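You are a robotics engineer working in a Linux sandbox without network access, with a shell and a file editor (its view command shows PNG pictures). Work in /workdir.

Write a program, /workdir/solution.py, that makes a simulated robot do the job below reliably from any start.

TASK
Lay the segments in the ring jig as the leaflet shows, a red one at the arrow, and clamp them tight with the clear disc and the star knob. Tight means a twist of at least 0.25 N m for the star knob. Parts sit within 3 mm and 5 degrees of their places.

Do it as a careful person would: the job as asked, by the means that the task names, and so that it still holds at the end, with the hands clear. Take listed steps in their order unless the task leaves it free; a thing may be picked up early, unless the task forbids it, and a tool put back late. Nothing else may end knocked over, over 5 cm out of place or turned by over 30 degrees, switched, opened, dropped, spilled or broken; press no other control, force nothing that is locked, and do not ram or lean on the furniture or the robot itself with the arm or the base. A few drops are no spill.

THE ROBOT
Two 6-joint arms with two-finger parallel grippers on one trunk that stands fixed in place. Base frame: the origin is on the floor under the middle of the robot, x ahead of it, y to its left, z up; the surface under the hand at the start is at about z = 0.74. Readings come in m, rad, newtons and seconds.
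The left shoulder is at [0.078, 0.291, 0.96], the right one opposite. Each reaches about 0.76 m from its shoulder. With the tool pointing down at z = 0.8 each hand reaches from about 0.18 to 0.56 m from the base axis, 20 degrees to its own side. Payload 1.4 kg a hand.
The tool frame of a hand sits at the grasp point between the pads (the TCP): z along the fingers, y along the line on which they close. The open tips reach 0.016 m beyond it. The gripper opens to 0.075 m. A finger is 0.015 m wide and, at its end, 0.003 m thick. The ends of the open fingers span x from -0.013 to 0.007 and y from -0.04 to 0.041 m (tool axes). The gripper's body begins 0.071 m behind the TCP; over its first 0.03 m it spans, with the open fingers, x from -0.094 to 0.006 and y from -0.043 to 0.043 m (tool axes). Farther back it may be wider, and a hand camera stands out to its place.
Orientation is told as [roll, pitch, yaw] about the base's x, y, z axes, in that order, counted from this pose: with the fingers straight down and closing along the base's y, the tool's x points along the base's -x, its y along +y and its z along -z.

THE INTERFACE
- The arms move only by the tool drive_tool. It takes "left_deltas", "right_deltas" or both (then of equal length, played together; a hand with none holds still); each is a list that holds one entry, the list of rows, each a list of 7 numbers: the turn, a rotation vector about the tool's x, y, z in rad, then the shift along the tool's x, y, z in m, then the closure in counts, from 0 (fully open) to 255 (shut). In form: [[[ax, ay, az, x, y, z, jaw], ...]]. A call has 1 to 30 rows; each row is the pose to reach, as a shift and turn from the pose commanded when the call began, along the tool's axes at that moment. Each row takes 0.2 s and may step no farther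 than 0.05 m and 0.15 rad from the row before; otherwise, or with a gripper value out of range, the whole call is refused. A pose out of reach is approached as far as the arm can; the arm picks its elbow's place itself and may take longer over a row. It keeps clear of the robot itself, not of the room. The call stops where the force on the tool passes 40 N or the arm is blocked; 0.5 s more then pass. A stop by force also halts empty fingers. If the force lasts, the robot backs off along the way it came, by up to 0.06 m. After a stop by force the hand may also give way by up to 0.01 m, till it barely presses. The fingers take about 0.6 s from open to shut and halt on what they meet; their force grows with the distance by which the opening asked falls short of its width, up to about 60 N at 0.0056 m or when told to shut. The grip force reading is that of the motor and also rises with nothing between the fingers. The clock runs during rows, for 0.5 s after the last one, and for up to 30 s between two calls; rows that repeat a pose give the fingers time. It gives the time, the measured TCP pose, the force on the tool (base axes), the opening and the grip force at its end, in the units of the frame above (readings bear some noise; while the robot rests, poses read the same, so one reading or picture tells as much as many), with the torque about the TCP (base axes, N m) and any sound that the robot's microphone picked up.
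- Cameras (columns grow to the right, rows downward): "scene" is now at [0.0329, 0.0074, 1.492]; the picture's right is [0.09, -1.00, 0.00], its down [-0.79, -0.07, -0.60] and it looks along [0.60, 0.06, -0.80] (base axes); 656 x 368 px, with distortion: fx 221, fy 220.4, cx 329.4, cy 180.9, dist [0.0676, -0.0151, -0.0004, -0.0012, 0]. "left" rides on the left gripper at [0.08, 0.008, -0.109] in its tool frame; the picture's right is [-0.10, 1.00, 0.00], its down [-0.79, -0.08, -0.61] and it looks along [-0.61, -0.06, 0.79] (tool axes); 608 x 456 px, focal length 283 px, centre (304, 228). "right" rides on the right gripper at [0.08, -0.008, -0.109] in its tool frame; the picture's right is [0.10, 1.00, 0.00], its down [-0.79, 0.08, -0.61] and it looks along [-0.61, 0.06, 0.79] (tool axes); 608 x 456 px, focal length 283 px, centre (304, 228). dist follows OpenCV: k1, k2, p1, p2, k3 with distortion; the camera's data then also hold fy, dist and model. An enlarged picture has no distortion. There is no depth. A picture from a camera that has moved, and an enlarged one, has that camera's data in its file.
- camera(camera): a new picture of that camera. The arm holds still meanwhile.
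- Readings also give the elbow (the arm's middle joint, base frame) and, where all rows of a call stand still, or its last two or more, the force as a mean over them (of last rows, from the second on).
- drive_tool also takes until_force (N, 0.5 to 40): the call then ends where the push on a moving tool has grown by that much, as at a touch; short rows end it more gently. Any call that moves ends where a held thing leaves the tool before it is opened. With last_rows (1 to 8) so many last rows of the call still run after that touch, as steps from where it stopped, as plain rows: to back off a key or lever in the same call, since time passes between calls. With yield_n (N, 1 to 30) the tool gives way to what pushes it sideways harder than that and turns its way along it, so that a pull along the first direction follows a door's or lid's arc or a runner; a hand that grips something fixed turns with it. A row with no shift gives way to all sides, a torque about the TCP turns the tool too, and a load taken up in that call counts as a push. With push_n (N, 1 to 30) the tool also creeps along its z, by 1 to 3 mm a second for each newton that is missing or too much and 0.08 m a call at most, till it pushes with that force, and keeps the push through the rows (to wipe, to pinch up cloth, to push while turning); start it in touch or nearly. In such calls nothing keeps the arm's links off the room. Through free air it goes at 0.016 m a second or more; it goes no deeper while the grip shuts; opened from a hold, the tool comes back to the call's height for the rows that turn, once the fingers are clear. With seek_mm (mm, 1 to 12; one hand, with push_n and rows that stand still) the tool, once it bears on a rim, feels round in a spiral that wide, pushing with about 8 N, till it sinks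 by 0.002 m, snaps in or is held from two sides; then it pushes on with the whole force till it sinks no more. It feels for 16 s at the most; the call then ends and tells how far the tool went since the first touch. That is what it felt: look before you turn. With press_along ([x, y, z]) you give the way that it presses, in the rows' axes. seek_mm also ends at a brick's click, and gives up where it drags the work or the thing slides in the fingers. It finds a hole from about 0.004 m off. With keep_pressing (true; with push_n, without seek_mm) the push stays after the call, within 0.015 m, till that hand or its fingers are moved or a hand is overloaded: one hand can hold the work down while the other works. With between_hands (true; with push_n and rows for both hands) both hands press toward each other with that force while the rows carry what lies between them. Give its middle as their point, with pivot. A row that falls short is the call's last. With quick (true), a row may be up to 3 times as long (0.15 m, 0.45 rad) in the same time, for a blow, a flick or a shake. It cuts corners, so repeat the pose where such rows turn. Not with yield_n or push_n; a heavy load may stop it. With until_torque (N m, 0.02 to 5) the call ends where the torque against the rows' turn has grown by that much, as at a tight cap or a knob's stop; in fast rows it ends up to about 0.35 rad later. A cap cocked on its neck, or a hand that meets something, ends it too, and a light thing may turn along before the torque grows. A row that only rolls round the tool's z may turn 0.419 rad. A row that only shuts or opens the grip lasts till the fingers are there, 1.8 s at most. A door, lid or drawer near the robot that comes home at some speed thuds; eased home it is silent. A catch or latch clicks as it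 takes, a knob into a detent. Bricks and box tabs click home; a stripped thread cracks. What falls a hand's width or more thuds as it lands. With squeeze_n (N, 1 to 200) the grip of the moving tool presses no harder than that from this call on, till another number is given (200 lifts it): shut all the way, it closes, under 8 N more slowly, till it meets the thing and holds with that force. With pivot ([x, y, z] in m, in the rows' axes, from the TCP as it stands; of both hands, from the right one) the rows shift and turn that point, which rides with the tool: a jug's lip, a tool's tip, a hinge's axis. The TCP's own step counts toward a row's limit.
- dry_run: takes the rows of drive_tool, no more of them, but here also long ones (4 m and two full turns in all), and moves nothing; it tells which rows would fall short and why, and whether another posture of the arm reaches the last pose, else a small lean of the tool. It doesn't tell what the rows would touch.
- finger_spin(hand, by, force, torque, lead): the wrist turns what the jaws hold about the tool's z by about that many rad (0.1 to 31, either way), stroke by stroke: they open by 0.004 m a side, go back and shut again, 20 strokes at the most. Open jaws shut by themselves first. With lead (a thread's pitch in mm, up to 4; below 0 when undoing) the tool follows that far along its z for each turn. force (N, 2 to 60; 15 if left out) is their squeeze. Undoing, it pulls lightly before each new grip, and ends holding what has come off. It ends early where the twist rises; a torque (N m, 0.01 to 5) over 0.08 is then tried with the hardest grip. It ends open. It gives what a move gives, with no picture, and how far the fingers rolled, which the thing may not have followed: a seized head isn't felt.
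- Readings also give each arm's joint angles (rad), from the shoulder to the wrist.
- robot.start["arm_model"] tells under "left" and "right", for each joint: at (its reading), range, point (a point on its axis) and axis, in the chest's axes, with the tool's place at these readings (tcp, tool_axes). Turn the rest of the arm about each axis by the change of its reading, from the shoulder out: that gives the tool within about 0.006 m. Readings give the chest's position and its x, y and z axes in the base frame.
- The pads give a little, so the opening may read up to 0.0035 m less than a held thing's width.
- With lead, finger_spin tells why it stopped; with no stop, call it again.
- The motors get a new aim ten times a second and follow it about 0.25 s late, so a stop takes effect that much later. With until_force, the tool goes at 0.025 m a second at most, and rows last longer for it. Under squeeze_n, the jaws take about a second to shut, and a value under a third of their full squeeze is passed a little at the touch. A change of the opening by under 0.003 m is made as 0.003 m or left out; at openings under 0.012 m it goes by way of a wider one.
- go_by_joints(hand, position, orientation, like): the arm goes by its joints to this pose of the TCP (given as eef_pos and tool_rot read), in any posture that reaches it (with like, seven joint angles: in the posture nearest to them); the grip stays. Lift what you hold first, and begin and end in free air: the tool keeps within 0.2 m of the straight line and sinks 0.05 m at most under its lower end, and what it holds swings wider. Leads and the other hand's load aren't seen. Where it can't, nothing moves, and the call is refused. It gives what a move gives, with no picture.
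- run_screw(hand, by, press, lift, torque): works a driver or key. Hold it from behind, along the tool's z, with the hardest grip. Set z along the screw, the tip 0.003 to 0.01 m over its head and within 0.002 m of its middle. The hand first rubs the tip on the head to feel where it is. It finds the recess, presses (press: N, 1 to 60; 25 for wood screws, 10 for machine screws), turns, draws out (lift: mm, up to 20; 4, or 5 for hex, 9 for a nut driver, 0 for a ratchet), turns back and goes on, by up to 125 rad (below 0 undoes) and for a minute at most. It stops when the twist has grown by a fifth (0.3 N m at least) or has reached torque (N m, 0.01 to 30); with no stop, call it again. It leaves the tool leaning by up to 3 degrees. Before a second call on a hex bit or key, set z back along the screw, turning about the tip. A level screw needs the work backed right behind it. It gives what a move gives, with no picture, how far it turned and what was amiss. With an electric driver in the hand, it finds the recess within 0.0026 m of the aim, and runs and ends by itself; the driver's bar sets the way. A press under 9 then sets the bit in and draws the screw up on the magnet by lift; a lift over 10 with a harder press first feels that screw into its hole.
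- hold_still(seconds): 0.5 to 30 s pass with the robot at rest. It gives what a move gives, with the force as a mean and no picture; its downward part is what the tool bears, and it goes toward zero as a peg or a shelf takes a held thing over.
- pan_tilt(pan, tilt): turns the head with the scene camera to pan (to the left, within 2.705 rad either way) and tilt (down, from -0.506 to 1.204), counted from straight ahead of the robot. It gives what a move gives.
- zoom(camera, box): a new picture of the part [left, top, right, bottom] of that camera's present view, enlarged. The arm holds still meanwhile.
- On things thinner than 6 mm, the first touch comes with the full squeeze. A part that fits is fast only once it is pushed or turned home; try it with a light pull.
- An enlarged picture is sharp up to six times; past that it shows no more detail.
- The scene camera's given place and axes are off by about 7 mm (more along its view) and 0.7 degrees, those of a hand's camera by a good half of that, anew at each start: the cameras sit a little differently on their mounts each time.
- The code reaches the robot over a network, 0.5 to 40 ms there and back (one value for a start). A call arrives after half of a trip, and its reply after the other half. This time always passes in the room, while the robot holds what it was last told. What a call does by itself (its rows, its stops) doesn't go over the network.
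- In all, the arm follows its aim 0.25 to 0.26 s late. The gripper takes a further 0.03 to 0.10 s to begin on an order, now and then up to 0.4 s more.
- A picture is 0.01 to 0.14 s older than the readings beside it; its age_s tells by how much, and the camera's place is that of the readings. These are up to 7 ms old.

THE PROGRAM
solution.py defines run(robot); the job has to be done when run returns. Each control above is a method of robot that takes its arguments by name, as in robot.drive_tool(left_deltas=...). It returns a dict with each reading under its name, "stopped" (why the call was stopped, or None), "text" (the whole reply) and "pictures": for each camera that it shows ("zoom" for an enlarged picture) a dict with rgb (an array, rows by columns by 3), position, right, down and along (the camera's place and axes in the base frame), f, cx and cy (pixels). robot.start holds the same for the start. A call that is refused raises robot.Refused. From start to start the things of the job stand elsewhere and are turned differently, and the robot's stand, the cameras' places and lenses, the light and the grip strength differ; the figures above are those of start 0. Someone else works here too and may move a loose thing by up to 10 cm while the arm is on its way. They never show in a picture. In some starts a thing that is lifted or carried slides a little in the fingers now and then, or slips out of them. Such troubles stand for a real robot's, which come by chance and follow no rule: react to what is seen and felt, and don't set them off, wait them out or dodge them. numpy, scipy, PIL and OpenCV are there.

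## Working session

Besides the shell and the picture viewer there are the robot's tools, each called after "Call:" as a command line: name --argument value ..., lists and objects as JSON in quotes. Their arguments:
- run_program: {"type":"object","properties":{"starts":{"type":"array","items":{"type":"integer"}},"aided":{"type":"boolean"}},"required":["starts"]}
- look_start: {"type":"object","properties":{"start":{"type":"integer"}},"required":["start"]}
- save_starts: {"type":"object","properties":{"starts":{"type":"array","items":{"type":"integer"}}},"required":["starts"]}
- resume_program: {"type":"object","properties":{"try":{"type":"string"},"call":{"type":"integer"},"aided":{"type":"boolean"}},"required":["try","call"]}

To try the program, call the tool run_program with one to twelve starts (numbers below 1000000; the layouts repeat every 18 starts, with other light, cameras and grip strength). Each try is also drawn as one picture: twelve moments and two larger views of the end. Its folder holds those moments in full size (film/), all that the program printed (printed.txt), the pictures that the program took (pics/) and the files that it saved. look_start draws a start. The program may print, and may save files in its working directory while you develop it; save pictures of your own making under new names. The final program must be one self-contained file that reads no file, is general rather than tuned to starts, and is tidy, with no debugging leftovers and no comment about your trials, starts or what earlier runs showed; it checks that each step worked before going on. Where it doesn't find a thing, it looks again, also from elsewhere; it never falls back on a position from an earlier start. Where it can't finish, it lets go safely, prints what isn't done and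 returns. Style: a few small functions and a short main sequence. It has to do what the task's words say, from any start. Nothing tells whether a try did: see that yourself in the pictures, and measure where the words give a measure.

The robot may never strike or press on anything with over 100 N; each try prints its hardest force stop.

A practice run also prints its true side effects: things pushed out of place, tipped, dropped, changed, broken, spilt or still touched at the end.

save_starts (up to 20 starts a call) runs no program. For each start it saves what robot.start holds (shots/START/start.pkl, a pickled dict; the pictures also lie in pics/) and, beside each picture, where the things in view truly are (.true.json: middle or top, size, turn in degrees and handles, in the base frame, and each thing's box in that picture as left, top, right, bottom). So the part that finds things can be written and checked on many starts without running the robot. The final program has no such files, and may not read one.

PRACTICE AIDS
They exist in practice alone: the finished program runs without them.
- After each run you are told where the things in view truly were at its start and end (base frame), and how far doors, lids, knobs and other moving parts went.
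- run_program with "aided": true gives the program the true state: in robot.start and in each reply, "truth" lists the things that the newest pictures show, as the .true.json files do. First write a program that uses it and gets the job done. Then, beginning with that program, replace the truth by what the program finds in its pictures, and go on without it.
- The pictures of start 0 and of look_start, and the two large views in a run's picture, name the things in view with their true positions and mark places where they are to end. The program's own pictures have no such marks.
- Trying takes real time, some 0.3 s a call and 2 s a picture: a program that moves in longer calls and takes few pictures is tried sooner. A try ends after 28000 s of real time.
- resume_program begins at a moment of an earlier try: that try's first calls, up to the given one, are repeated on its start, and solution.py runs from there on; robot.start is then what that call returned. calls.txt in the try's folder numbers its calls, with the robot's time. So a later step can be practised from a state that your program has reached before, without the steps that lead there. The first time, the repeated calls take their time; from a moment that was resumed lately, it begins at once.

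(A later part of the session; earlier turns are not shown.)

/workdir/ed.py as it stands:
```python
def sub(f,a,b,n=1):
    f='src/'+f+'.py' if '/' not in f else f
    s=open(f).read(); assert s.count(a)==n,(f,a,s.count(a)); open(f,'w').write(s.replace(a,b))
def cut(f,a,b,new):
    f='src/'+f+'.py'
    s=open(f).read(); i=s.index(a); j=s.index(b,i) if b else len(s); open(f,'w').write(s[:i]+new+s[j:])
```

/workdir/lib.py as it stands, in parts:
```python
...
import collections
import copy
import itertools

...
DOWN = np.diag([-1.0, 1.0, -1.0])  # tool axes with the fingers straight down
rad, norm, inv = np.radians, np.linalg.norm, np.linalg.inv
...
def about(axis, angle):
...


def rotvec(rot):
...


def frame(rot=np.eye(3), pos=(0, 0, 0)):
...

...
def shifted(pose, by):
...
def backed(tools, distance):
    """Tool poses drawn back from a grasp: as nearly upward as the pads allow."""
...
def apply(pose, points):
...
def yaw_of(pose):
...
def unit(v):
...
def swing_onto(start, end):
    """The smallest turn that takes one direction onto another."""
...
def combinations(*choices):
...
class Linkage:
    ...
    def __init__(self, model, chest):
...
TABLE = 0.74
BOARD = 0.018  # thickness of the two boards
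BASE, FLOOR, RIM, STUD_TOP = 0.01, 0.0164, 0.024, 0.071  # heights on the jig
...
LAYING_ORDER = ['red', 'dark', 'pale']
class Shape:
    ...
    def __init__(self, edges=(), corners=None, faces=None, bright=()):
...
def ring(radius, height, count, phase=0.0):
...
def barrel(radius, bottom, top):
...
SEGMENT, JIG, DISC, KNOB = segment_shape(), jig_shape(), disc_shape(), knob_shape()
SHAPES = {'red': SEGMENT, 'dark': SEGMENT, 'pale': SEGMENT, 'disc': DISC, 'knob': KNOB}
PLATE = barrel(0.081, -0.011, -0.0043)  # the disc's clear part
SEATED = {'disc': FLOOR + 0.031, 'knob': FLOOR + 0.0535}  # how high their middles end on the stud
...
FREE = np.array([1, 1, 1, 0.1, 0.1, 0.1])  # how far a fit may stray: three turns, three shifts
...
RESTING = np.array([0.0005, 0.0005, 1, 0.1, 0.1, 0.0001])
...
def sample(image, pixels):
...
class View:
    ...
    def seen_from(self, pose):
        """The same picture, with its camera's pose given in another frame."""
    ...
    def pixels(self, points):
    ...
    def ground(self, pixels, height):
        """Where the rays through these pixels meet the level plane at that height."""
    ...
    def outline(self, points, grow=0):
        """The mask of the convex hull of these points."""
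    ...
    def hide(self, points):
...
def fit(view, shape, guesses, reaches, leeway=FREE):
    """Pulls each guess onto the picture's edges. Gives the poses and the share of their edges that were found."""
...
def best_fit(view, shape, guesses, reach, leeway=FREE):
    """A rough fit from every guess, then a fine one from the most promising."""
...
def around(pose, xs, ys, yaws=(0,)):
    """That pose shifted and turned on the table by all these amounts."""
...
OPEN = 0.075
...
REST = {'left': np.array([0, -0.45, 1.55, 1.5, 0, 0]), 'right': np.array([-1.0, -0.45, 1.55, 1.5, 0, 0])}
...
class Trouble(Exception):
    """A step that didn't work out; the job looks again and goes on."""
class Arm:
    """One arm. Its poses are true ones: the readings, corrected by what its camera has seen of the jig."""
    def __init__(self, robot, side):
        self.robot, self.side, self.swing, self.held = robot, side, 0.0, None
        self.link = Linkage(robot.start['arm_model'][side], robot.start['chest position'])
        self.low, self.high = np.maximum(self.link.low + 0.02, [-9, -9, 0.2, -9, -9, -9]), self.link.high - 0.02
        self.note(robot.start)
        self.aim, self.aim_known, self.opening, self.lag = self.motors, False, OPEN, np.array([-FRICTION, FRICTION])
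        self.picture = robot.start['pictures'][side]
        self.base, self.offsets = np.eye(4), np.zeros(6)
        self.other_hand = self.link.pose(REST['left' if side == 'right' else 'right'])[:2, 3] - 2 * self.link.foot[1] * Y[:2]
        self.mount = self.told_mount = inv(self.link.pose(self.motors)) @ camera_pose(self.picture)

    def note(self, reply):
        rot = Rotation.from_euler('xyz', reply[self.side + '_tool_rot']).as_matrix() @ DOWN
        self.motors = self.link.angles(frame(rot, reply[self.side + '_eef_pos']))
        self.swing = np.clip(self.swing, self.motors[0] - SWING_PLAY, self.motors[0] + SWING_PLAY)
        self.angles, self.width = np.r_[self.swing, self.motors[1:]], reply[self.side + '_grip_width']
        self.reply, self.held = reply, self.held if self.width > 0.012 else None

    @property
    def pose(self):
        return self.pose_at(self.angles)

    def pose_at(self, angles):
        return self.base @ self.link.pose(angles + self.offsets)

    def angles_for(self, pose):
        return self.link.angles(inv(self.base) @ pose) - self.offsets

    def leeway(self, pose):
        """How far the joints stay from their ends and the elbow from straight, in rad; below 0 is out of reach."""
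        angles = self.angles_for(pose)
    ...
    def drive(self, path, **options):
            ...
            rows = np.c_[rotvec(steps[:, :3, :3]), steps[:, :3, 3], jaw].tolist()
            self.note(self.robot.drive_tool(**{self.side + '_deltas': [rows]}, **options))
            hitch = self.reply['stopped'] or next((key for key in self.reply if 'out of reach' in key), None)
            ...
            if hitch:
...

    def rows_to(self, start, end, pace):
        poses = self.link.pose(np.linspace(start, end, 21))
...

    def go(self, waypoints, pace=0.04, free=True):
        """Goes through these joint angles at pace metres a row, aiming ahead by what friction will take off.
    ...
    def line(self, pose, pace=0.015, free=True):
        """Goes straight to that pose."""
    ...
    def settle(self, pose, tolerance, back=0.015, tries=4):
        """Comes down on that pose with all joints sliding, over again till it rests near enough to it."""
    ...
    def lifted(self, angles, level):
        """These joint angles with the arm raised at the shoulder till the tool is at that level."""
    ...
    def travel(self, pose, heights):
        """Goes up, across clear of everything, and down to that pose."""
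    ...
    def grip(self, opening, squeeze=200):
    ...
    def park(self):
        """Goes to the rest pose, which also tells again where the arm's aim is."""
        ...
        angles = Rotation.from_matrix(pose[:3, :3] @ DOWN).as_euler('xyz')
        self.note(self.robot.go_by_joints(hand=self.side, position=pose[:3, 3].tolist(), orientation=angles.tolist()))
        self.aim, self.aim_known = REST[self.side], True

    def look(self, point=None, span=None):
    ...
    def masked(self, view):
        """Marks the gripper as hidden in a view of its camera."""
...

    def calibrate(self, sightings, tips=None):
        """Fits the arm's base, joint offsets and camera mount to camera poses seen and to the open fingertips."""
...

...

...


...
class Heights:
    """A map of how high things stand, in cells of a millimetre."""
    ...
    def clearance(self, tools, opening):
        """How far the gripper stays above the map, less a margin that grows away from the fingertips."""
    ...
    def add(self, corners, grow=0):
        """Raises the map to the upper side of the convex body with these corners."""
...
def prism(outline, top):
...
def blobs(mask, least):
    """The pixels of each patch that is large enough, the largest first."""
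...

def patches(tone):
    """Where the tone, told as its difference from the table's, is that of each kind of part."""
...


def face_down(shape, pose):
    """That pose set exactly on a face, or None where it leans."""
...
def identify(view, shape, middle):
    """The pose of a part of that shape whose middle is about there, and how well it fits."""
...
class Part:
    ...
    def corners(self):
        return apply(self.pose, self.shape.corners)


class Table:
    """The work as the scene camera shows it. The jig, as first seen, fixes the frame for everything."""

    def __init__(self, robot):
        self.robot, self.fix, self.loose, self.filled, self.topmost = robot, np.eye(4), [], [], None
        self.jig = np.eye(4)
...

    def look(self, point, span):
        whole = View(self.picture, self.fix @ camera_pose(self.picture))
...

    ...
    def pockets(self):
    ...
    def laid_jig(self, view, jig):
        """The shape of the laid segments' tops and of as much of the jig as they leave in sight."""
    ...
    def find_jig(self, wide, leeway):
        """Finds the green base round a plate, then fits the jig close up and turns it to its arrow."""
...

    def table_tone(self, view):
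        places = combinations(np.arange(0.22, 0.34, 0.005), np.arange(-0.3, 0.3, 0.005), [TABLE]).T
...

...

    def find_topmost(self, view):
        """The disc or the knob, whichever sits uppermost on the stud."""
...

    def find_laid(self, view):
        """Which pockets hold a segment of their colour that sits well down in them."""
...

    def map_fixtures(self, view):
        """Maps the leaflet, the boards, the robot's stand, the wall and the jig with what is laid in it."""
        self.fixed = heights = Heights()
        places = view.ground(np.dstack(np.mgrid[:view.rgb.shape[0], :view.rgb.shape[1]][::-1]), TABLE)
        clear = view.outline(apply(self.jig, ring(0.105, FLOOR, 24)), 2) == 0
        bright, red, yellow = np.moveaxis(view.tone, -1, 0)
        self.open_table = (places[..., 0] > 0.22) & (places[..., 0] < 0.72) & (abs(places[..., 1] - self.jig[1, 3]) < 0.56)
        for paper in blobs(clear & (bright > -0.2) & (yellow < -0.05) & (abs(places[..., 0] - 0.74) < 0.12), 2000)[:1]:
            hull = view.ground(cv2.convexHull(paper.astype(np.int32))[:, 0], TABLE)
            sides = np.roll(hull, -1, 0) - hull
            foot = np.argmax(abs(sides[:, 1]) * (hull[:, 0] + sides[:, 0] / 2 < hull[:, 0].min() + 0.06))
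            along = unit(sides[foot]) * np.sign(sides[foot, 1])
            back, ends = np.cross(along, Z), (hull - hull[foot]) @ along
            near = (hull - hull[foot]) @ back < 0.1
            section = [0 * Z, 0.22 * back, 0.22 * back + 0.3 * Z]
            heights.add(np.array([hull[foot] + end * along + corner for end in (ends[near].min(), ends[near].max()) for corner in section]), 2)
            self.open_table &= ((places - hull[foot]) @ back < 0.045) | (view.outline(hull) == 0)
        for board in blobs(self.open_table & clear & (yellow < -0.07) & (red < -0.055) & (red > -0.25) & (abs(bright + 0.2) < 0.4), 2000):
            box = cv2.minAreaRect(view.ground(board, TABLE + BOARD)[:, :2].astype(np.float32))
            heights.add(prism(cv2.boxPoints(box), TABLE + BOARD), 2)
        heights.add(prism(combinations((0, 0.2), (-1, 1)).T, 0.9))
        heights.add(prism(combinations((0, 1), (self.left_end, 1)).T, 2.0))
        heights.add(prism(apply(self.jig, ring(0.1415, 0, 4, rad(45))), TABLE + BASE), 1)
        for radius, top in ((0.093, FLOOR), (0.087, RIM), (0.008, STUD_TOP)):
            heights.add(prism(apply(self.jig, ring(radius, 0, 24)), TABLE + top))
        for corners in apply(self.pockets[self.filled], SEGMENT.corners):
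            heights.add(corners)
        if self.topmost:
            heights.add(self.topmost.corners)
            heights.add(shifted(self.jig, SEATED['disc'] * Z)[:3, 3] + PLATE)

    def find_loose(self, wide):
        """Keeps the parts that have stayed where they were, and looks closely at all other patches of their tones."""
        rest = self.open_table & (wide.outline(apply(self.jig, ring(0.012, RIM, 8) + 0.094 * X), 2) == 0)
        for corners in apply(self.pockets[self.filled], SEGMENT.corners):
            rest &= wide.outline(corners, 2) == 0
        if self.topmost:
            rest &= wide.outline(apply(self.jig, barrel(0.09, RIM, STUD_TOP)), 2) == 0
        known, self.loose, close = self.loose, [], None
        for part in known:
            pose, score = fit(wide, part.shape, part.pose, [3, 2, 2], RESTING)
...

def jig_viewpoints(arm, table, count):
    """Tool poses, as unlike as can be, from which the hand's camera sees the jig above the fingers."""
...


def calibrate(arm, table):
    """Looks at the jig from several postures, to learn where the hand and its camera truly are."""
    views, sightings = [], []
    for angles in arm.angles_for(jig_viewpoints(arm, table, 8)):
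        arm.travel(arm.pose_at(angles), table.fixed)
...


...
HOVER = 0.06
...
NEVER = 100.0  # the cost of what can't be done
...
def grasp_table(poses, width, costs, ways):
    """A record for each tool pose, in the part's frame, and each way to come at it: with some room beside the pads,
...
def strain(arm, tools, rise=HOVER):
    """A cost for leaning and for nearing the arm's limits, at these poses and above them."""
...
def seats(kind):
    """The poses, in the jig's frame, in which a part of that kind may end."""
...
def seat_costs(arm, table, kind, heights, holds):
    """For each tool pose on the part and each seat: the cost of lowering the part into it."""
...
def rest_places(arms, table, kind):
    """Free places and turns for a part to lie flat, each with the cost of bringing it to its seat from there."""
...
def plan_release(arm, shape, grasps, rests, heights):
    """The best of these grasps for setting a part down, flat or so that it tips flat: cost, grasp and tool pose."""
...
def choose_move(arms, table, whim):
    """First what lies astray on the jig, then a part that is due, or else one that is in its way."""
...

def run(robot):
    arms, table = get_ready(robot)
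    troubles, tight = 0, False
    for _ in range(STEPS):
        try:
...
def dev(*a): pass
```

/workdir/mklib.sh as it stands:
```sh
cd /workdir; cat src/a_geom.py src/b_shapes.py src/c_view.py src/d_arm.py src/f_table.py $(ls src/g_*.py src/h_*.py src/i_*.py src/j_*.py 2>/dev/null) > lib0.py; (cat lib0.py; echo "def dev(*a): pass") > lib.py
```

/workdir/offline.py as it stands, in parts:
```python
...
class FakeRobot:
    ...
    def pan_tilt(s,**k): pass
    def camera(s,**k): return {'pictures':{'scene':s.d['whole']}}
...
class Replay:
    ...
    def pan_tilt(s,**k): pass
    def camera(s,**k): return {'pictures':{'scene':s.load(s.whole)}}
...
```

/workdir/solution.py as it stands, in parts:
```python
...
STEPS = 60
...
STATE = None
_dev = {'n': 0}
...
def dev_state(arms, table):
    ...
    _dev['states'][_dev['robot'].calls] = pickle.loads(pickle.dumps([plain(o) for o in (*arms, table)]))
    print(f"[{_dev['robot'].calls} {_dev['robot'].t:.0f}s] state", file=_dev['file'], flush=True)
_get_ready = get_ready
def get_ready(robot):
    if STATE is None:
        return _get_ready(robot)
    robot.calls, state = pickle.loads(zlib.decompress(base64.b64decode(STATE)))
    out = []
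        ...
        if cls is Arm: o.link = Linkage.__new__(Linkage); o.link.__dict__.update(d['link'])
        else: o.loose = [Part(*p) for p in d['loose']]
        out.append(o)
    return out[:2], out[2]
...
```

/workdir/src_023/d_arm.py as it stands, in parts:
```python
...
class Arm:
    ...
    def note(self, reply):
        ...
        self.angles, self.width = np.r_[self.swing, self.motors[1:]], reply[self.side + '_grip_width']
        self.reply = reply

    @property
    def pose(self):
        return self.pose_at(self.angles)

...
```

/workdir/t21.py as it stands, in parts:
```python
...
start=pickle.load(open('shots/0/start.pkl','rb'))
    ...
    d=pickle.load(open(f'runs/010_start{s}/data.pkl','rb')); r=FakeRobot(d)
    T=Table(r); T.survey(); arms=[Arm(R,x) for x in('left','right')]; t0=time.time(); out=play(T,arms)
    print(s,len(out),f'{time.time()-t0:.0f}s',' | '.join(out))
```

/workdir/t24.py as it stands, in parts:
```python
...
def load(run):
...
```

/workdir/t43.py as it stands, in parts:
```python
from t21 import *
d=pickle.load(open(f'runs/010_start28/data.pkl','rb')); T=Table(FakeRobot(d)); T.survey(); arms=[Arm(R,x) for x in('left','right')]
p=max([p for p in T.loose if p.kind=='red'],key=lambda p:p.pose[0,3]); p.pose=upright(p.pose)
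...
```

```bash
cd /workdir; python3 - <<'E'
from ed import *
# ---- table
cut('f_table','    def __init__(self, robot):\n        self.robot, self.fix','    def look(self, point, span):','''    def __init__(self, robot, pan):
        self.robot, self.fix, self.jig = robot, np.eye(4), np.eye(4)
        self.loose, self.filled, self.topmost, self.tight = [], [], None, False
        robot.pan_tilt(pan=pan, tilt=1.0)
        self.picture = robot.camera(camera='scene')['pictures']['scene']
        seen, _ = self.find_jig(self.look(np.array([0.46, -0.1, TABLE]), 1.4), FREE)
        self.jig = frame(about(Z, yaw_of(seen)), [*seen[:2, 3], TABLE])
        self.fix = self.jig @ inv(seen)

''')
cut('f_table','    def table_tone(self','    def find_topmost','''    def work_area(self, view):
        """Where each pixel meets the table, and which of them lie within reach. Sets the view's tones off from the table's."""
        places = view.ground(np.dstack(np.mgrid[:view.rgb.shape[0], :view.rgb.shape[1]][::-1]), TABLE)
        area = (abs(places[..., 0] - 0.45) < 0.27) & (abs(places[..., 1] - self.jig[1, 3]) < 0.56) & (view.hidden == 0)
        tones = view.tone[area]
        view.tone -= np.median(tones[tones[:, 2] > np.median(tones[:, 2]) - 0.04], 0)
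        stand = (places[..., 0] < 0.23) & (view.tone[..., 0] < -0.3) & (view.tone[..., 1] < 0.05)
        return places, area & ~stand

    def survey(self):
        wide = self.look(np.array([0.46, self.jig[1, 3], TABLE]), 1.25)
        jig, close = self.find_jig(wide, RESTING)
        self.jig = frame(about(Z, yaw_of(jig)), [*jig[:2, 3], TABLE])
        self.find_topmost(close)
        if not self.topmost:
            self.find_laid(close)
        self.map_fixtures(wide)
        self.loose = [part for part in self.loose if part.is_still(wide)]
        self.find_loose(wide, self.look)

''')
sub('f_table',"""        return apply(self.pose, self.shape.corners)
""",'''        return apply(self.pose, self.shape.corners)

    def is_still(self, view):
        """Whether this view shows the part where it was."""
        poses, scores = fit(view, self.shape, self.pose, [3, 2, 2], RESTING)
        return scores[0] > 0.5 and abs(poses[0] - self.pose)[:3, 3].max() < 0.003 and abs(poses[0] - self.pose).max() < 0.1
''')
cut('f_table','    def map_fixtures',None,'''    def map_fixtures(self, view):
        """Maps the leaflet, the boards, the robot's stand, the wall and the jig with what is laid in it.
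        coloured lists what shows the parts' tones without being a loose part."""
        self.fixed, self.coloured = Heights(), [apply(self.jig, ring(0.012, RIM, 8) + 0.094 * X)]
        places, area = self.work_area(view)
        clear = view.outline(apply(self.jig, ring(0.105, FLOOR, 24)), 2) == 0
        bright, red, yellow = np.moveaxis(view.tone, -1, 0)
        for paper in blobs(clear & (bright > -0.2) & (yellow < -0.05) & (abs(places[..., 0] - 0.74) < 0.12), 2000)[:1]:
            foot, slope = leaflet_slope(view.ground(cv2.convexHull(paper.astype(np.int32))[:, 0], TABLE))
            self.fixed.add(np.r_[foot, foot + slope, foot + slope * [1, 1, 0]], 2)
            self.coloured.append(np.r_[foot + 0.1 * slope, foot + slope])
            clear &= view.outline(np.r_[foot, foot + slope], 2) == 0
        for board in blobs(area & clear & (yellow < -0.07) & (red < -0.055) & (red > -0.25) & (abs(bright + 0.2) < 0.4), 2000):
            box = cv2.minAreaRect(view.ground(board, TABLE + BOARD)[:, :2].astype(np.float32))
            self.fixed.add(prism(cv2.boxPoints(box), TABLE + BOARD), 2)
        self.fixed.add(prism(combinations((0, STAND), (-1, 1)).T, 0.9))
        self.fixed.add(prism(combinations((0, 1), (self.jig[1, 3] + WALL, 1)).T, 2.0))
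        self.fixed.add(prism(apply(self.jig, ring(0.1415, 0, 4, rad(45))), TABLE + BASE), 1)
        for radius, top in ((0.093, FLOOR), (0.087, RIM), (0.008, STUD_TOP)):
            self.fixed.add(prism(apply(self.jig, ring(radius, 0, 24)), TABLE + top))
        for corners in apply(self.pockets[self.filled], SEGMENT.corners):
            self.fixed.add(corners)
            self.coloured.append(corners)
        if self.topmost:
            self.fixed.add(self.topmost.corners)
            self.fixed.add(apply(self.jig, PLATE + SEATED['disc'] * Z))
            self.coloured.append(apply(self.jig, barrel(0.09, RIM, STUD_TOP)))

    def find_loose(self, wide, look):
        """Looks closely at all patches in the parts' tones that nothing known accounts for."""
        close, rest = None, self.work_area(wide)[1]
        for corners in self.coloured + [part.corners for part in self.loose]:
            rest &= wide.outline(corners, 2) == 0
        for kinds, mask in patches(wide.tone).items():
            untried = mask.copy()
            while (depth := cv2.distanceTransform((untried & rest).astype(np.uint8), cv2.DIST_L2, 5)).max() > 3.5:
                pixel = np.array(np.unravel_index(depth.argmax(), depth.shape)[::-1])
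                patch = np.argwhere(depth > 1)[:, ::-1]
                for _ in range(3):
                    pixel = patch[norm(patch - pixel, axis=1) < 13].mean(0)
                middle = wide.ground(pixel, TABLE + 0.02)
                if close is None or sample(close.hidden, close.pixels(middle + ring(0.04, 0, 8))).any():
                    close = look(middle, 0.42)
                pose, score, kind = max(((*identify(close, SHAPES[kind], middle), kind) for kind in kinds), key=lambda found: found[1])
                untried &= wide.outline(middle + ring(0.016, 0, 8)) == 0
                getattr(self, 'dev', []).append((kind, score, pose, close))  # DEV
                if score > 0.45 and mask[wide.outline(apply(pose, 0.8 * SHAPES[kind].corners)) > 0].mean() > 0.55:
                    poses, _ = fit(close, SHAPES[kind], seat(close, SHAPES[kind], pose, self.fixed), [3, 2], RESTING)
                    self.loose.append(Part(kind, poses[0]))
                    rest &= wide.outline(self.loose[-1].corners, 2) == 0
''')
sub('f_table','def patches(tone):','''def leaflet_slope(hull):
    """From the leaflet's outline as cast on the table: the ends of its foot, and the way from there to its top."""
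    sides = np.roll(hull, -1, 0) - hull
    foot = np.argmax(abs(sides[:, 1]) * (hull[:, 0] + sides[:, 0] / 2 < hull[:, 0].min() + 0.06))
    along = unit(sides[foot]) * np.sign(sides[foot, 1])
    back = np.cross(along, Z)
    ends = ((hull - hull[foot]) @ along)[(hull - hull[foot]) @ back < 0.1]
    return hull[foot] + np.outer([ends.min(), ends.max()], along), 0.2 * back + 0.3 * Z


def patches(tone):''')
sub('f_table',"""    @property
    def due(self):""",'''    @property
    def progress(self):
        return len(self.filled) + (1 + (self.topmost.kind == 'knob') + self.tight if self.topmost else 0)

    @property
    def due(self):''')
sub('b_shapes',"BOARD = 0.018","STAND, WALL = 0.17, 0.63  # how far the robot's stand juts out, and how far it is safe to go left of the jig\nBOARD = 0.018")
# ---- arm
sub('d_arm',"        self.reply, self.held = reply, self.held if self.width > 0.012 else None\n","""        self.reply = reply
        if self.held and self.width < 0.012:
            self.held = None
            raise Trouble('the part has slipped out of the fingers')
""")
cut('d_arm',"            self.note(self.robot.drive_tool(","    def rows_to",'''            reply = self.robot.drive_tool(**{self.side + '_deltas': [rows]}, **options)
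            self.aim = part[-1]
            self.note(reply)

''')
cut('d_arm',"        self.reply = reply\n","    @property",'''        self.twist = reply[self.side + '_wrist_torque'][2]
        hitch = reply.get('stopped') or next((key for key in reply if 'out of reach' in key), None)
        if hitch:
            self.aim, self.aim_known = self.motors, False
        if self.held and (self.width < 0.012 or 'left the tool' in str(hitch)):
            self.held, hitch = None, 'the part slipped out of its fingers'
        if hitch:
            raise Trouble(f'the {self.side} arm stopped: {hitch}')

''')
sub('d_arm',"""        self.note(self.robot.go_by_joints(hand=self.side, position=pose[:3, 3].tolist(), orientation=angles.tolist()))
        self.aim, self.aim_known = REST[self.side], True
""","""        self.note(self.robot.go_by_joints(hand=self.side, position=pose[:3, 3].tolist(), orientation=angles.tolist()))
        self.aim, self.aim_known = REST[self.side], True
""")
sub('d_arm',"        self.note(robot.start)\n","        self.note({**robot.start, 'stopped': None})  # DEV\n        self.note(robot.start) if False else None  # DEV\n") if False else None
# ---- calibration
cut('g_cal','def jig_viewpoints','def calibrate','''def viewpoints(arm, table, target, distances, count):
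    """Tool poses, as unlike as can be, from which the hand's camera sees the target above the fingers."""
    yaw, lean, roll, distance = combinations(rad(np.arange(0, 360, 30)), rad([0, 15, 30, 45]), rad(np.arange(0, 360, 20)), distances)
    rot = about(Z, yaw) @ about(Y, lean) @ about(Z, roll) @ DOWN
    sight = arm.mount[:3, 3] + np.outer(distance, [-0.45, 0, 0.89])
    poses = frame(rot, target - (rot @ sight[..., None])[..., 0])
    steep = unit((poses @ arm.mount)[:, :3, 3] - target)[:, 2] > 0.68
    poses = poses[steep & (poses[:, 2, 3] > TABLE + 0.12) & (arm.leeway(poses) > 0.08)]
    poses = poses[table.fixed.clearance(poses, OPEN) > 0.04]
    angles = arm.angles_for(poses) * [3, 2, 1, 1, 3, 1]
    chosen = list(np.argsort(-norm(angles - np.median(angles, 0), axis=1))[:1])
    while len(chosen) < min(count, len(poses)):
        chosen.append(norm(angles[:, None] - angles[chosen], axis=2).min(1).argmax())
    return poses[sorted(chosen, key=lambda i: angles[i, 5])]


''')
sub('g_cal',"jig_viewpoints(arm, table, 8)","viewpoints(arm, table, table.jig[:3, 3] + RIM * Z, (0.22, 0.27, 0.32), 8)")
E
cat > src/i_act.py <<'E'


# ---------------------------------------------------------------- taking and laying parts

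SEARCH = np.arange(-2, 3) * 0.005
ON_PADS = np.array([0.005, 1, 0.005, 0.1, 0.0003, 0.1])
SLIGHTLY = np.array([0.1, 0.1, 0.1, 0.02, 0.02, 0.02])
BEVEL = 0.00075  # a held segment lies this much nearer to the camera's side than its edges tell
LEAD_IN = 0.0075  # the knob rests this far above its seat before its thread takes
TIGHT = 0.45  # the twist at which the knob is left, N m


def angle_between(pose, other):
    return norm(rotvec(pose[:3, :3].T @ other[:3, :3]))


def withdraw(arms):
    for arm in arms:
        if abs(arm.aim - REST[arm.side]).max() > 0.001:
            arm.go([arm.angles_for(backed(arm.pose, 0.02)), arm.lifted(arm.angles, 0.92)])
            arm.park()


def search(arms, table):
    """Looks over the table with the hands' cameras till a part that is due turns up."""
    for arm, aside in ((arms[0], 0.25 * Y), (arms[1], -0.25 * Y), (arms[1], -0.1 * X)):
        for pose in viewpoints(arm, table, table.jig[:3, 3] + aside, (0.38, 0.44), 2):
            if all(part.kind != table.due for part in table.loose):
                arm.travel(pose, table.heights())
                view = arm.masked(arm.look())
                table.find_loose(view, arm.look)
                dev('search', arm, ''.join(p.kind[0] for p in table.loose), view, *[(p.shape, p.pose) for p in table.loose])  # DEV
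        withdraw([arm])


def close_on(arm, tool, grasp):
    """Lowers the fingers round a part, shuts them and lifts it."""
    arm.opening = grasp['opening']
    arm.settle(backed(tool, 0.025), 0.001 + (grasp['opening'] - grasp['width']) / 16)
    arm.line(tool, 0.01, free=False)
    if (arm.pose - tool)[2, 3] < 0.006:
        arm.grip(0)
    dev('grip', arm, f'width {arm.width:.4f} miss {((arm.pose - tool)[:3, 3] * 1e3).round(1)}')  # DEV
    if not -0.005 < arm.width - grasp['width'] < 0.003:
        let_go(arm, grasp['opening'])
        raise Trouble('the fingers did not close on the part')
    arm.line(backed(tool, 0.04))


def let_go(arm, opening):
    arm.held = None
    arm.grip(opening)
    arm.line(backed(arm.pose, 0.04))


def take(arms, table, whim):
    """Chooses a part, finds it again from close above it and picks it up. Gives the arm that holds it."""
    for _ in range(3):
        cost, arm, part, grasp = choose_move(arms, table, whim)
        dev('move', arm, f'{part.kind} at {part.pose[:3, 3].round(3)} c{cost:.1f} w{grasp["width"] * 1e3:.0f}/{grasp["opening"] * 1e3:.0f} tilt{np.degrees(angle_between(grasp["pose"], grasp["entry"])):.0f}')  # DEV
        withdraw([other for other in arms if other is not arm])
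        arm.opening = OPEN
        arm.travel(backed(part.pose @ grasp['entry'], HOVER), table.heights())
        view = arm.masked(arm.look(part.pose[:3, 3], 0.2))
        seen, score = best_fit(view, part.shape, around(part.pose, SEARCH, SEARCH), 8, FREE if part.shape is SEGMENT else SLIGHTLY)
        dev('take', arm, f'{score:.2f} off {((seen - part.pose)[:3, 3] * 1e3).round(1)} {np.degrees(angle_between(seen, part.pose)):.1f}deg', view, (part.shape, seen))  # DEV
        if score < 0.42:
            table.loose.remove(part)
            raise Trouble('the part is not where it was')
        as_planned = angle_between(seen, part.pose) < rad(12) and abs(seen[2, 3] - part.pose[2, 3]) < 0.008
        part.pose = seen if face_down(part.shape, seen) is None else face_down(part.shape, seen)
        if as_planned:
            table.loose.remove(part)
            close_on(arm, part.pose @ grasp['entry'], grasp)
            arm.held = Part(part.kind, inv(grasp['pose']))
            return arm
    raise Trouble('it is not clear how the part lies')


def find_held(arm, view):
    """Finds where the held part sits between the fingers, and tells whether it did.
    Faces that lie on the pads can only slide on them."""
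    pose, leeway = arm.held.pose, FREE
    if arm.width < 0.033:
        closing = pose[:3, abs(pose[1, :3]).argmax()]
        pose = frame(swing_onto(closing * np.sign(closing[1]), Y) @ pose[:3, :3], pose[:3, 3])
    if arm.width < 0.033 or arm.held.shape is not SEGMENT:
        pose, leeway = shifted(pose, -pose[1, 3] * Y), ON_PADS + [0, 0, 0.3 * (arm.held.shape is KNOB), 0, 0, 0]
    x, z, slew = combinations(0.8 * SEARCH, 0.8 * SEARCH, 45 * SEARCH)
    guesses = frame(about(Y, slew) @ pose[:3, :3], pose[:3, 3] + np.c_[x, 0 * x, z])
    seen, score = best_fit(view.seen_from(arm.mount), arm.held.shape, guesses, 8, leeway)
    dev('hold', arm, f'{score:.2f} moved {((seen - arm.held.pose)[:3, 3] * 1e3).round(1)} {np.degrees(angle_between(seen, arm.held.pose)):.1f}deg', view, (arm.held.shape, arm.pose @ seen))  # DEV
    if score > 0.4:
        arm.held.pose = shifted(seen, BEVEL * X) if arm.held.shape is SEGMENT else seen
    return score > 0.4


def sight_jig(arm, table, view, jig):
    """Where the jig is for this hand in this posture."""
    shape = table.laid_jig(arm.masked(view), jig)
    if arm.held:
        view.hide(apply(arm.pose, arm.held.corners))
    seen, score = best_fit(view, shape, around(jig, SEARCH[1:4], SEARCH[1:4]), 8, SLIGHTLY)
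    dev('jig', arm, f'{score:.2f} off {((seen - jig)[:3, 3] * 1e3).round(1)} {np.degrees(angle_between(seen, jig)):.1f}deg', view, (shape, seen))  # DEV
    if score < 0.3:
        raise Trouble('the jig is not where it was')
    return seen


def insert(arm, table, seat, entry):
    """Brings the held part over its seat by sight and lowers it, and tells whether it went in.
    entry is how far above the seat it begins to go in."""
    def tool_at(height):
        return jig @ shifted(seat, height * Z) @ inv(arm.held.pose)

    def miss():
        return (inv(jig) @ arm.pose @ arm.held.pose - seat)[:3, 3]

    def look(free):
        nonlocal jig
        view = arm.look(arm.pose[:3, 3], 0.2)
        found = not free or find_held(arm, view)
        jig = sight_jig(arm, table, view, jig)
        return found

    def lower(height):
        arm.line(tool_at(height - 0.002), 0.005, free=False)
        dev('down', arm, f'{(miss() * 1e3).round(1)}')  # DEV
        look(free=False)
        dev('seen', arm, f'{(miss() * 1e3).round(1)}')  # DEV
        return miss()[2] < height + 0.004

    jig = table.jig
    arm.travel(tool_at(entry + 0.024), table.heights())
    for _ in range(5):
        if not look(free=True) or strain(arm, tool_at(0), 0) >= NEVER:
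            break
        arm.settle(tool_at(entry + 0.005), 0.001)
        look(free=True)
        dev('above', arm, f'{(miss() * 1e3).round(1)}')  # DEV
        if norm(miss()[:2]) > 0.0012:
            arm.settle(tool_at(entry + 0.005), 0.001)
        if (entry < 0.015 or lower(entry - 0.007)) and lower(0):
            return True
        arm.line(tool_at(entry + 0.02))
    return False


def lay(arm, table):
    """Lays the held part in a seat that this grasp allows, and tells whether it did."""
    part = arm.held
    costs = seat_costs(arm, table, part.kind, table.heights(), inv(part.pose)[None])[0]
    seat = seats(part.kind)[costs.argmin()]
    dev('place', arm, f'{costs.argmin()} {costs.min():.2f}')  # DEV
    if part.shape is SEGMENT:
        seat, entry = seat @ frame(pos=0.0005 * Y), 0.02 if part.kind == LAYING_ORDER[-1] else RIM - FLOOR
    else:
        seat, entry = (seat, STUD_TOP - FLOOR - 0.02) if part.shape is DISC else (shifted(seat, LEAD_IN * Z), 0.005)
    went_in = costs.min() < NEVER and insert(arm, table, seat, entry)
    if went_in:
        let_go(arm, 0.038 if part.shape is SEGMENT else 0.056)
    return went_in


def set_down(arms, arm, table):
    """Puts the held part on a free place, turned so that it can be laid from there."""
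    part, heights = arm.held, table.heights()
    grasps = grasp_table([inv(part.pose)], arm.width + 0.001, [0], [(0.005, 0)])
    _, grasp, tool = plan_release(arm, part.shape, grasps, rest_places(arms, table, part.kind), heights)
    if tool is None:
        raise Trouble('there is no place to put the part')
    arm.travel(backed(tool, 0.03), heights)
    arm.line(shifted(tool, -0.0015 * Z), 0.008, free=False)
    let_go(arm, grasp['opening'])


def move_part(arms, table, whim):
    """Takes a part, unless a hand holds one already, and lays it in its seat or else sets it down."""
    if not any(arm.held for arm in arms):
        search(arms, table)
    arm = next((arm for arm in arms if arm.held), None) or take(arms, table, whim)
    found = find_held(arm, arm.look(arm.pose[:3, 3], 0.2))
    if arm.held.shape is SEGMENT and arm.held.pose[2, 2] > 0:
        arm.held.pose = arm.held.pose @ frame(DOWN)
    if not (found and arm.held.kind == table.due and lay(arm, table)):
        set_down(arms, arm, table)


# ---------------------------------------------------------------- the knob

def longest_stroke(arms, table):
    """The arm that can turn the knob farthest in one go, and its tool poses on the way, in the jig's frame."""
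    strokes = []
    for arm, lean in itertools.product(arms, rad([0, -10, 10, -20, 20])):
        tools = frame(about(Z, -rad(np.arange(0, 720, 10))) @ about(Y, lean) @ DOWN, SEATED['knob'] * Z) @ frame(pos=-0.013 * Z)
        able = np.r_[False, strain(arm, table.jig @ tools, 0.02) < NEVER, False]
        strokes += [(min(end - first, 18) - 10 * abs(lean), arm, tools[first:end]) for first, end in np.nonzero(np.diff(able))[0].reshape(-1, 2)]
    if not strokes:
        raise Trouble('the knob is out of reach')
    return max(strokes, key=lambda stroke: stroke[0])[1:]


def screw_down(arms, table):
    """Turns the knob stroke by stroke till its twist, less the joints' friction, shows it tight."""
    arm, stroke = longest_stroke(arms, table)
    arm.opening, twists = 0.058, []
    arm.travel(backed(table.jig @ stroke[0], 0.03), table.heights())
    view = arm.look(arm.pose[:3, 3], 0.2)
    view.hide(apply(table.jig, barrel(0.024, 0.04, 0.09)))
    tools = sight_jig(arm, table, view, table.jig) @ stroke
    arm.settle(tools[0], 0.001)
    while len(twists) < 360:
        arm.grip(0)
        if not 0.035 < arm.width < 0.046:
            break
        for angles in arm.angles_for(shifted(tools[1:], -0.0015 * Z)):
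            arm.go([angles], free=False)
            twists.append(arm.twist)
            if arm.twist > TIGHT + min(np.median(twists), 0.2):
                dev('tight', arm, f'{len(twists)} {twists[-8:]} {np.median(twists)}')  # DEV
                table.tight = True
                return let_go(arm, 0.058)
        dev('stroke', arm, f'{arm.width} {twists[-len(tools) + 1:]}')  # DEV
        arm.grip(0.058)
        arm.go(arm.angles_for(tools[::-1]))
    let_go(arm, 0.058)
    raise Trouble('the knob does not come tight')
E
cat > src/j_main.py <<'E'


# ---------------------------------------------------------------- the job

PATIENCE = 12  # how many steps in a row may bring no progress


def get_ready(robot, arms, pan):
    table = Table(robot, pan)
    table.survey()
    for arm in arms:
        calibrate(arm, table)
    return table


def undone(table):
    """What is still to be done, in words; nothing when the job is finished."""
    if not table:
        return 'the jig was not found'
    if not table.topmost:
        return f'{12 - len(table.filled)} segments, the disc and the knob are not in place'
    if table.topmost.kind == 'disc':
        return 'the knob is not on the stud'
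    if not table.tight:
        return 'the knob is not tight'
    if table.topmost.pose[2, 3] > TABLE + SEATED['knob'] + 0.003:
        return 'the knob has jammed above its seat'


def clear_hands(arms, table):
    for arm in arms:
        with contextlib.suppress(Trouble, arm.robot.Refused):
            if arm.held:
                set_down(arms, arm, table)
        with contextlib.suppress(Trouble, arm.robot.Refused):
            withdraw([arm])


def run(robot):
    arms, table = [Arm(robot, side) for side in ('left', 'right')], None
    arms, table = dev_resume(robot, arms)  # DEV
    reached = stalls = 0
    while stalls < PATIENCE:
        try:
            withdraw(arms)
            table = table or get_ready(robot, arms, -0.15 + 0.25 * np.sin(stalls))
            dev_state(arms, table)  # DEV
            table.survey()
            dev('survey', None, f'filled {table.filled} loose {"".join(s.kind[0] if s.shape is SEGMENT else s.kind[0].upper() for s in table.loose)}')  # DEV
            if table.progress > reached:
                reached, stalls = table.progress, 0
            if table.tight:
                break
            if table.topmost and table.topmost.kind == 'knob':
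                screw_down(arms, table)
            else:
                move_part(arms, table, 0.3 * max(stalls - 1, 0))
        except (Trouble, robot.Refused) as trouble:
            print('Trying again:', trouble)
            dev('TROUBLE', None, str(trouble))  # DEV
        stalls += 1
    clear_hands(arms, table)
    print(f'Not done: {undone(table)}.' if undone(table) else 'Done: the ring is laid and clamped.')
E
python3 - <<'E'
from ed import *
sub('a_geom','import copy\n','import contextlib\nimport copy\n')
sub('./dev_tail.txt','''_get_ready = get_ready
def get_ready(robot):
    if STATE is None:
        return _get_ready(robot)
''','''def dev_resume(robot, arms):
    if STATE is None:
        return arms, None
''')
sub('./dev_tail.txt',"        else: o.loose = [Part(*p) for p in d['loose']]\n","        else: o.loose = [Part(*p) for p in d['loose']]; o.tight = d.get('tight', False)\n")
sub('./dev_tail.txt',"def run(robot):\n","def run(robot):\n    if STATE is not None:\n        Arm.__init__ = lambda *a: None\n")
sub('./dev_tail.txt',"    print(f\"[{_dev['robot'].calls} {_dev['robot'].t:.0f}s] state\", file=_dev['file'], flush=True)\n","    print(f\"[{_dev['robot'].calls} {_dev['robot'].t:.0f}s] state\", file=_dev['file'], flush=True)\n    if len(_dev['states']) > STEPS: raise KeyError('STEPS')\n")
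E
cat mklib.sh; sed -i 's/Table(r)/Table(r,0)/; s/Table(FakeRobot(d))/Table(FakeRobot(d),0)/' t21.py t34.py t40.py t43.py; cat t34.py; sh mk.sh; python3 -c "
import pickle;print(list(pickle.load(open('shots/0/start.pkl','rb'))))"
```

```text
cd /workdir; cat src/a_geom.py src/b_shapes.py src/c_view.py src/d_arm.py src/f_table.py $(ls src/g_*.py src/h_*.py src/i_*.py src/j_*.py 2>/dev/null) > lib0.py; (cat lib0.py; echo "def dev(*a): pass") > lib.py
from offline import *
from mont import mont
np.set_printoptions(precision=2,suppress=True,linewidth=190)
ims=[]
for s in (19,20,21,24,28,32,33,35):
    d=pickle.load(open(f'runs/010_start{s}/data.pkl','rb')); r=FakeRobot(d)
    T=Table(r,0); T.dev=[]; T.survey()
    tr=d['truth']; tr=tr['things'] if isinstance(tr,dict) else tr
    j=[t for t in tr if t['name']=='ring jig'][0]; off=T.jig[:3,3]-[*j['centre'][:2],TABLE]
    print(s,''.join(p.kind[0] if p.shape is SEGMENT else p.kind[0].upper() for p in T.loose),T.topmost,[(k,round(float(sc),2)) for k,sc,_,_ in T.dev if k in SEATED],end=' ')
    for t in tr:
        for p in T.loose:
            if p.kind in SEATED and p.kind in t['name']: print((p.pose[:3,3]-off-t['centre'])*1e3,np.degrees(np.arccos(min(1,p.pose[2,2]))).round(),end=' ')
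    print()
    for k,sc,p,v in T.dev:
        if k in SEATED: ims.append(crop(v,p,SHAPES[k],50,3,f'{k} {sc:.2f}'))
mont(ims,8,240)
['stopped', 'text', 't', 'left_eef_pos', 'left_tool_rot', 'left_ft_force', 'left_wrist_torque', 'left_grip_width', 'left_gripper_force', 'left_joint angles', 'left_elbow', 'right_eef_pos', 'right_tool_rot', 'right_ft_force', 'right_wrist_torque', 'right_grip_width', 'right_gripper_force', 'right_joint angles', 'right_elbow', 'chest position', 'chest axes', 'head pan, tilt', 'pictures', 'arm_model']
```

```bash
cd /workdir; ls; wc -l src/*.py; cat mk.sh
```

```text
cal9.pkl
cal_006_start7.pkl
dev_tail.txt
devlog.txt
ed.py
exp_base.txt
exp_collect.txt
exp_knob.txt
exp_play.txt
exp_scene.txt
exp_settle.txt
exp_touch.txt
jig_g.pkl
jigfit.py
kin0.py
lg.sh
lib.py
lib0.py
mk.sh
mklib.sh
mont.py
offline.py
pics
runs
shots
solution.py
src
src_019
src_023
src_025
start0
state.py
summ.py
t1.py
t10.py
t11.py
t12.py
t13.py
t14.py
t15.py
t16.py
t17.py
t18.py
t19.py
t2.py
t20.py
t21.py
t22.py
t23.py
t24.py
t25.py
t26.py
t27.py
t28.py
t29.py
t3.py
t30.py
t31.py
t32.py
t33.py
t34.py
t35.py
t36.py
t37.py
t38.py
t39.py
t4.py
t40.py
t41.py
t42.py
t43.py
t5.py
t6.py
t7.py
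t8.py
t9.py
v
  119 src/a_geom.py
  115 src/b_shapes.py
  128 src/c_view.py
  171 src/d_arm.py
  290 src/f_table.py
   51 src/g_cal.py
  174 src/h_plan.py
  227 src/i_act.py
   63 src/j_main.py
 1338 total
cd /workdir; sh mklib.sh; cat lib0.py dev_tail.txt > solution.py
for s in "$@"; do echo "$s" >> solution.py; done
python3 -c "import ast;ast.parse(open('solution.py').read())"
```

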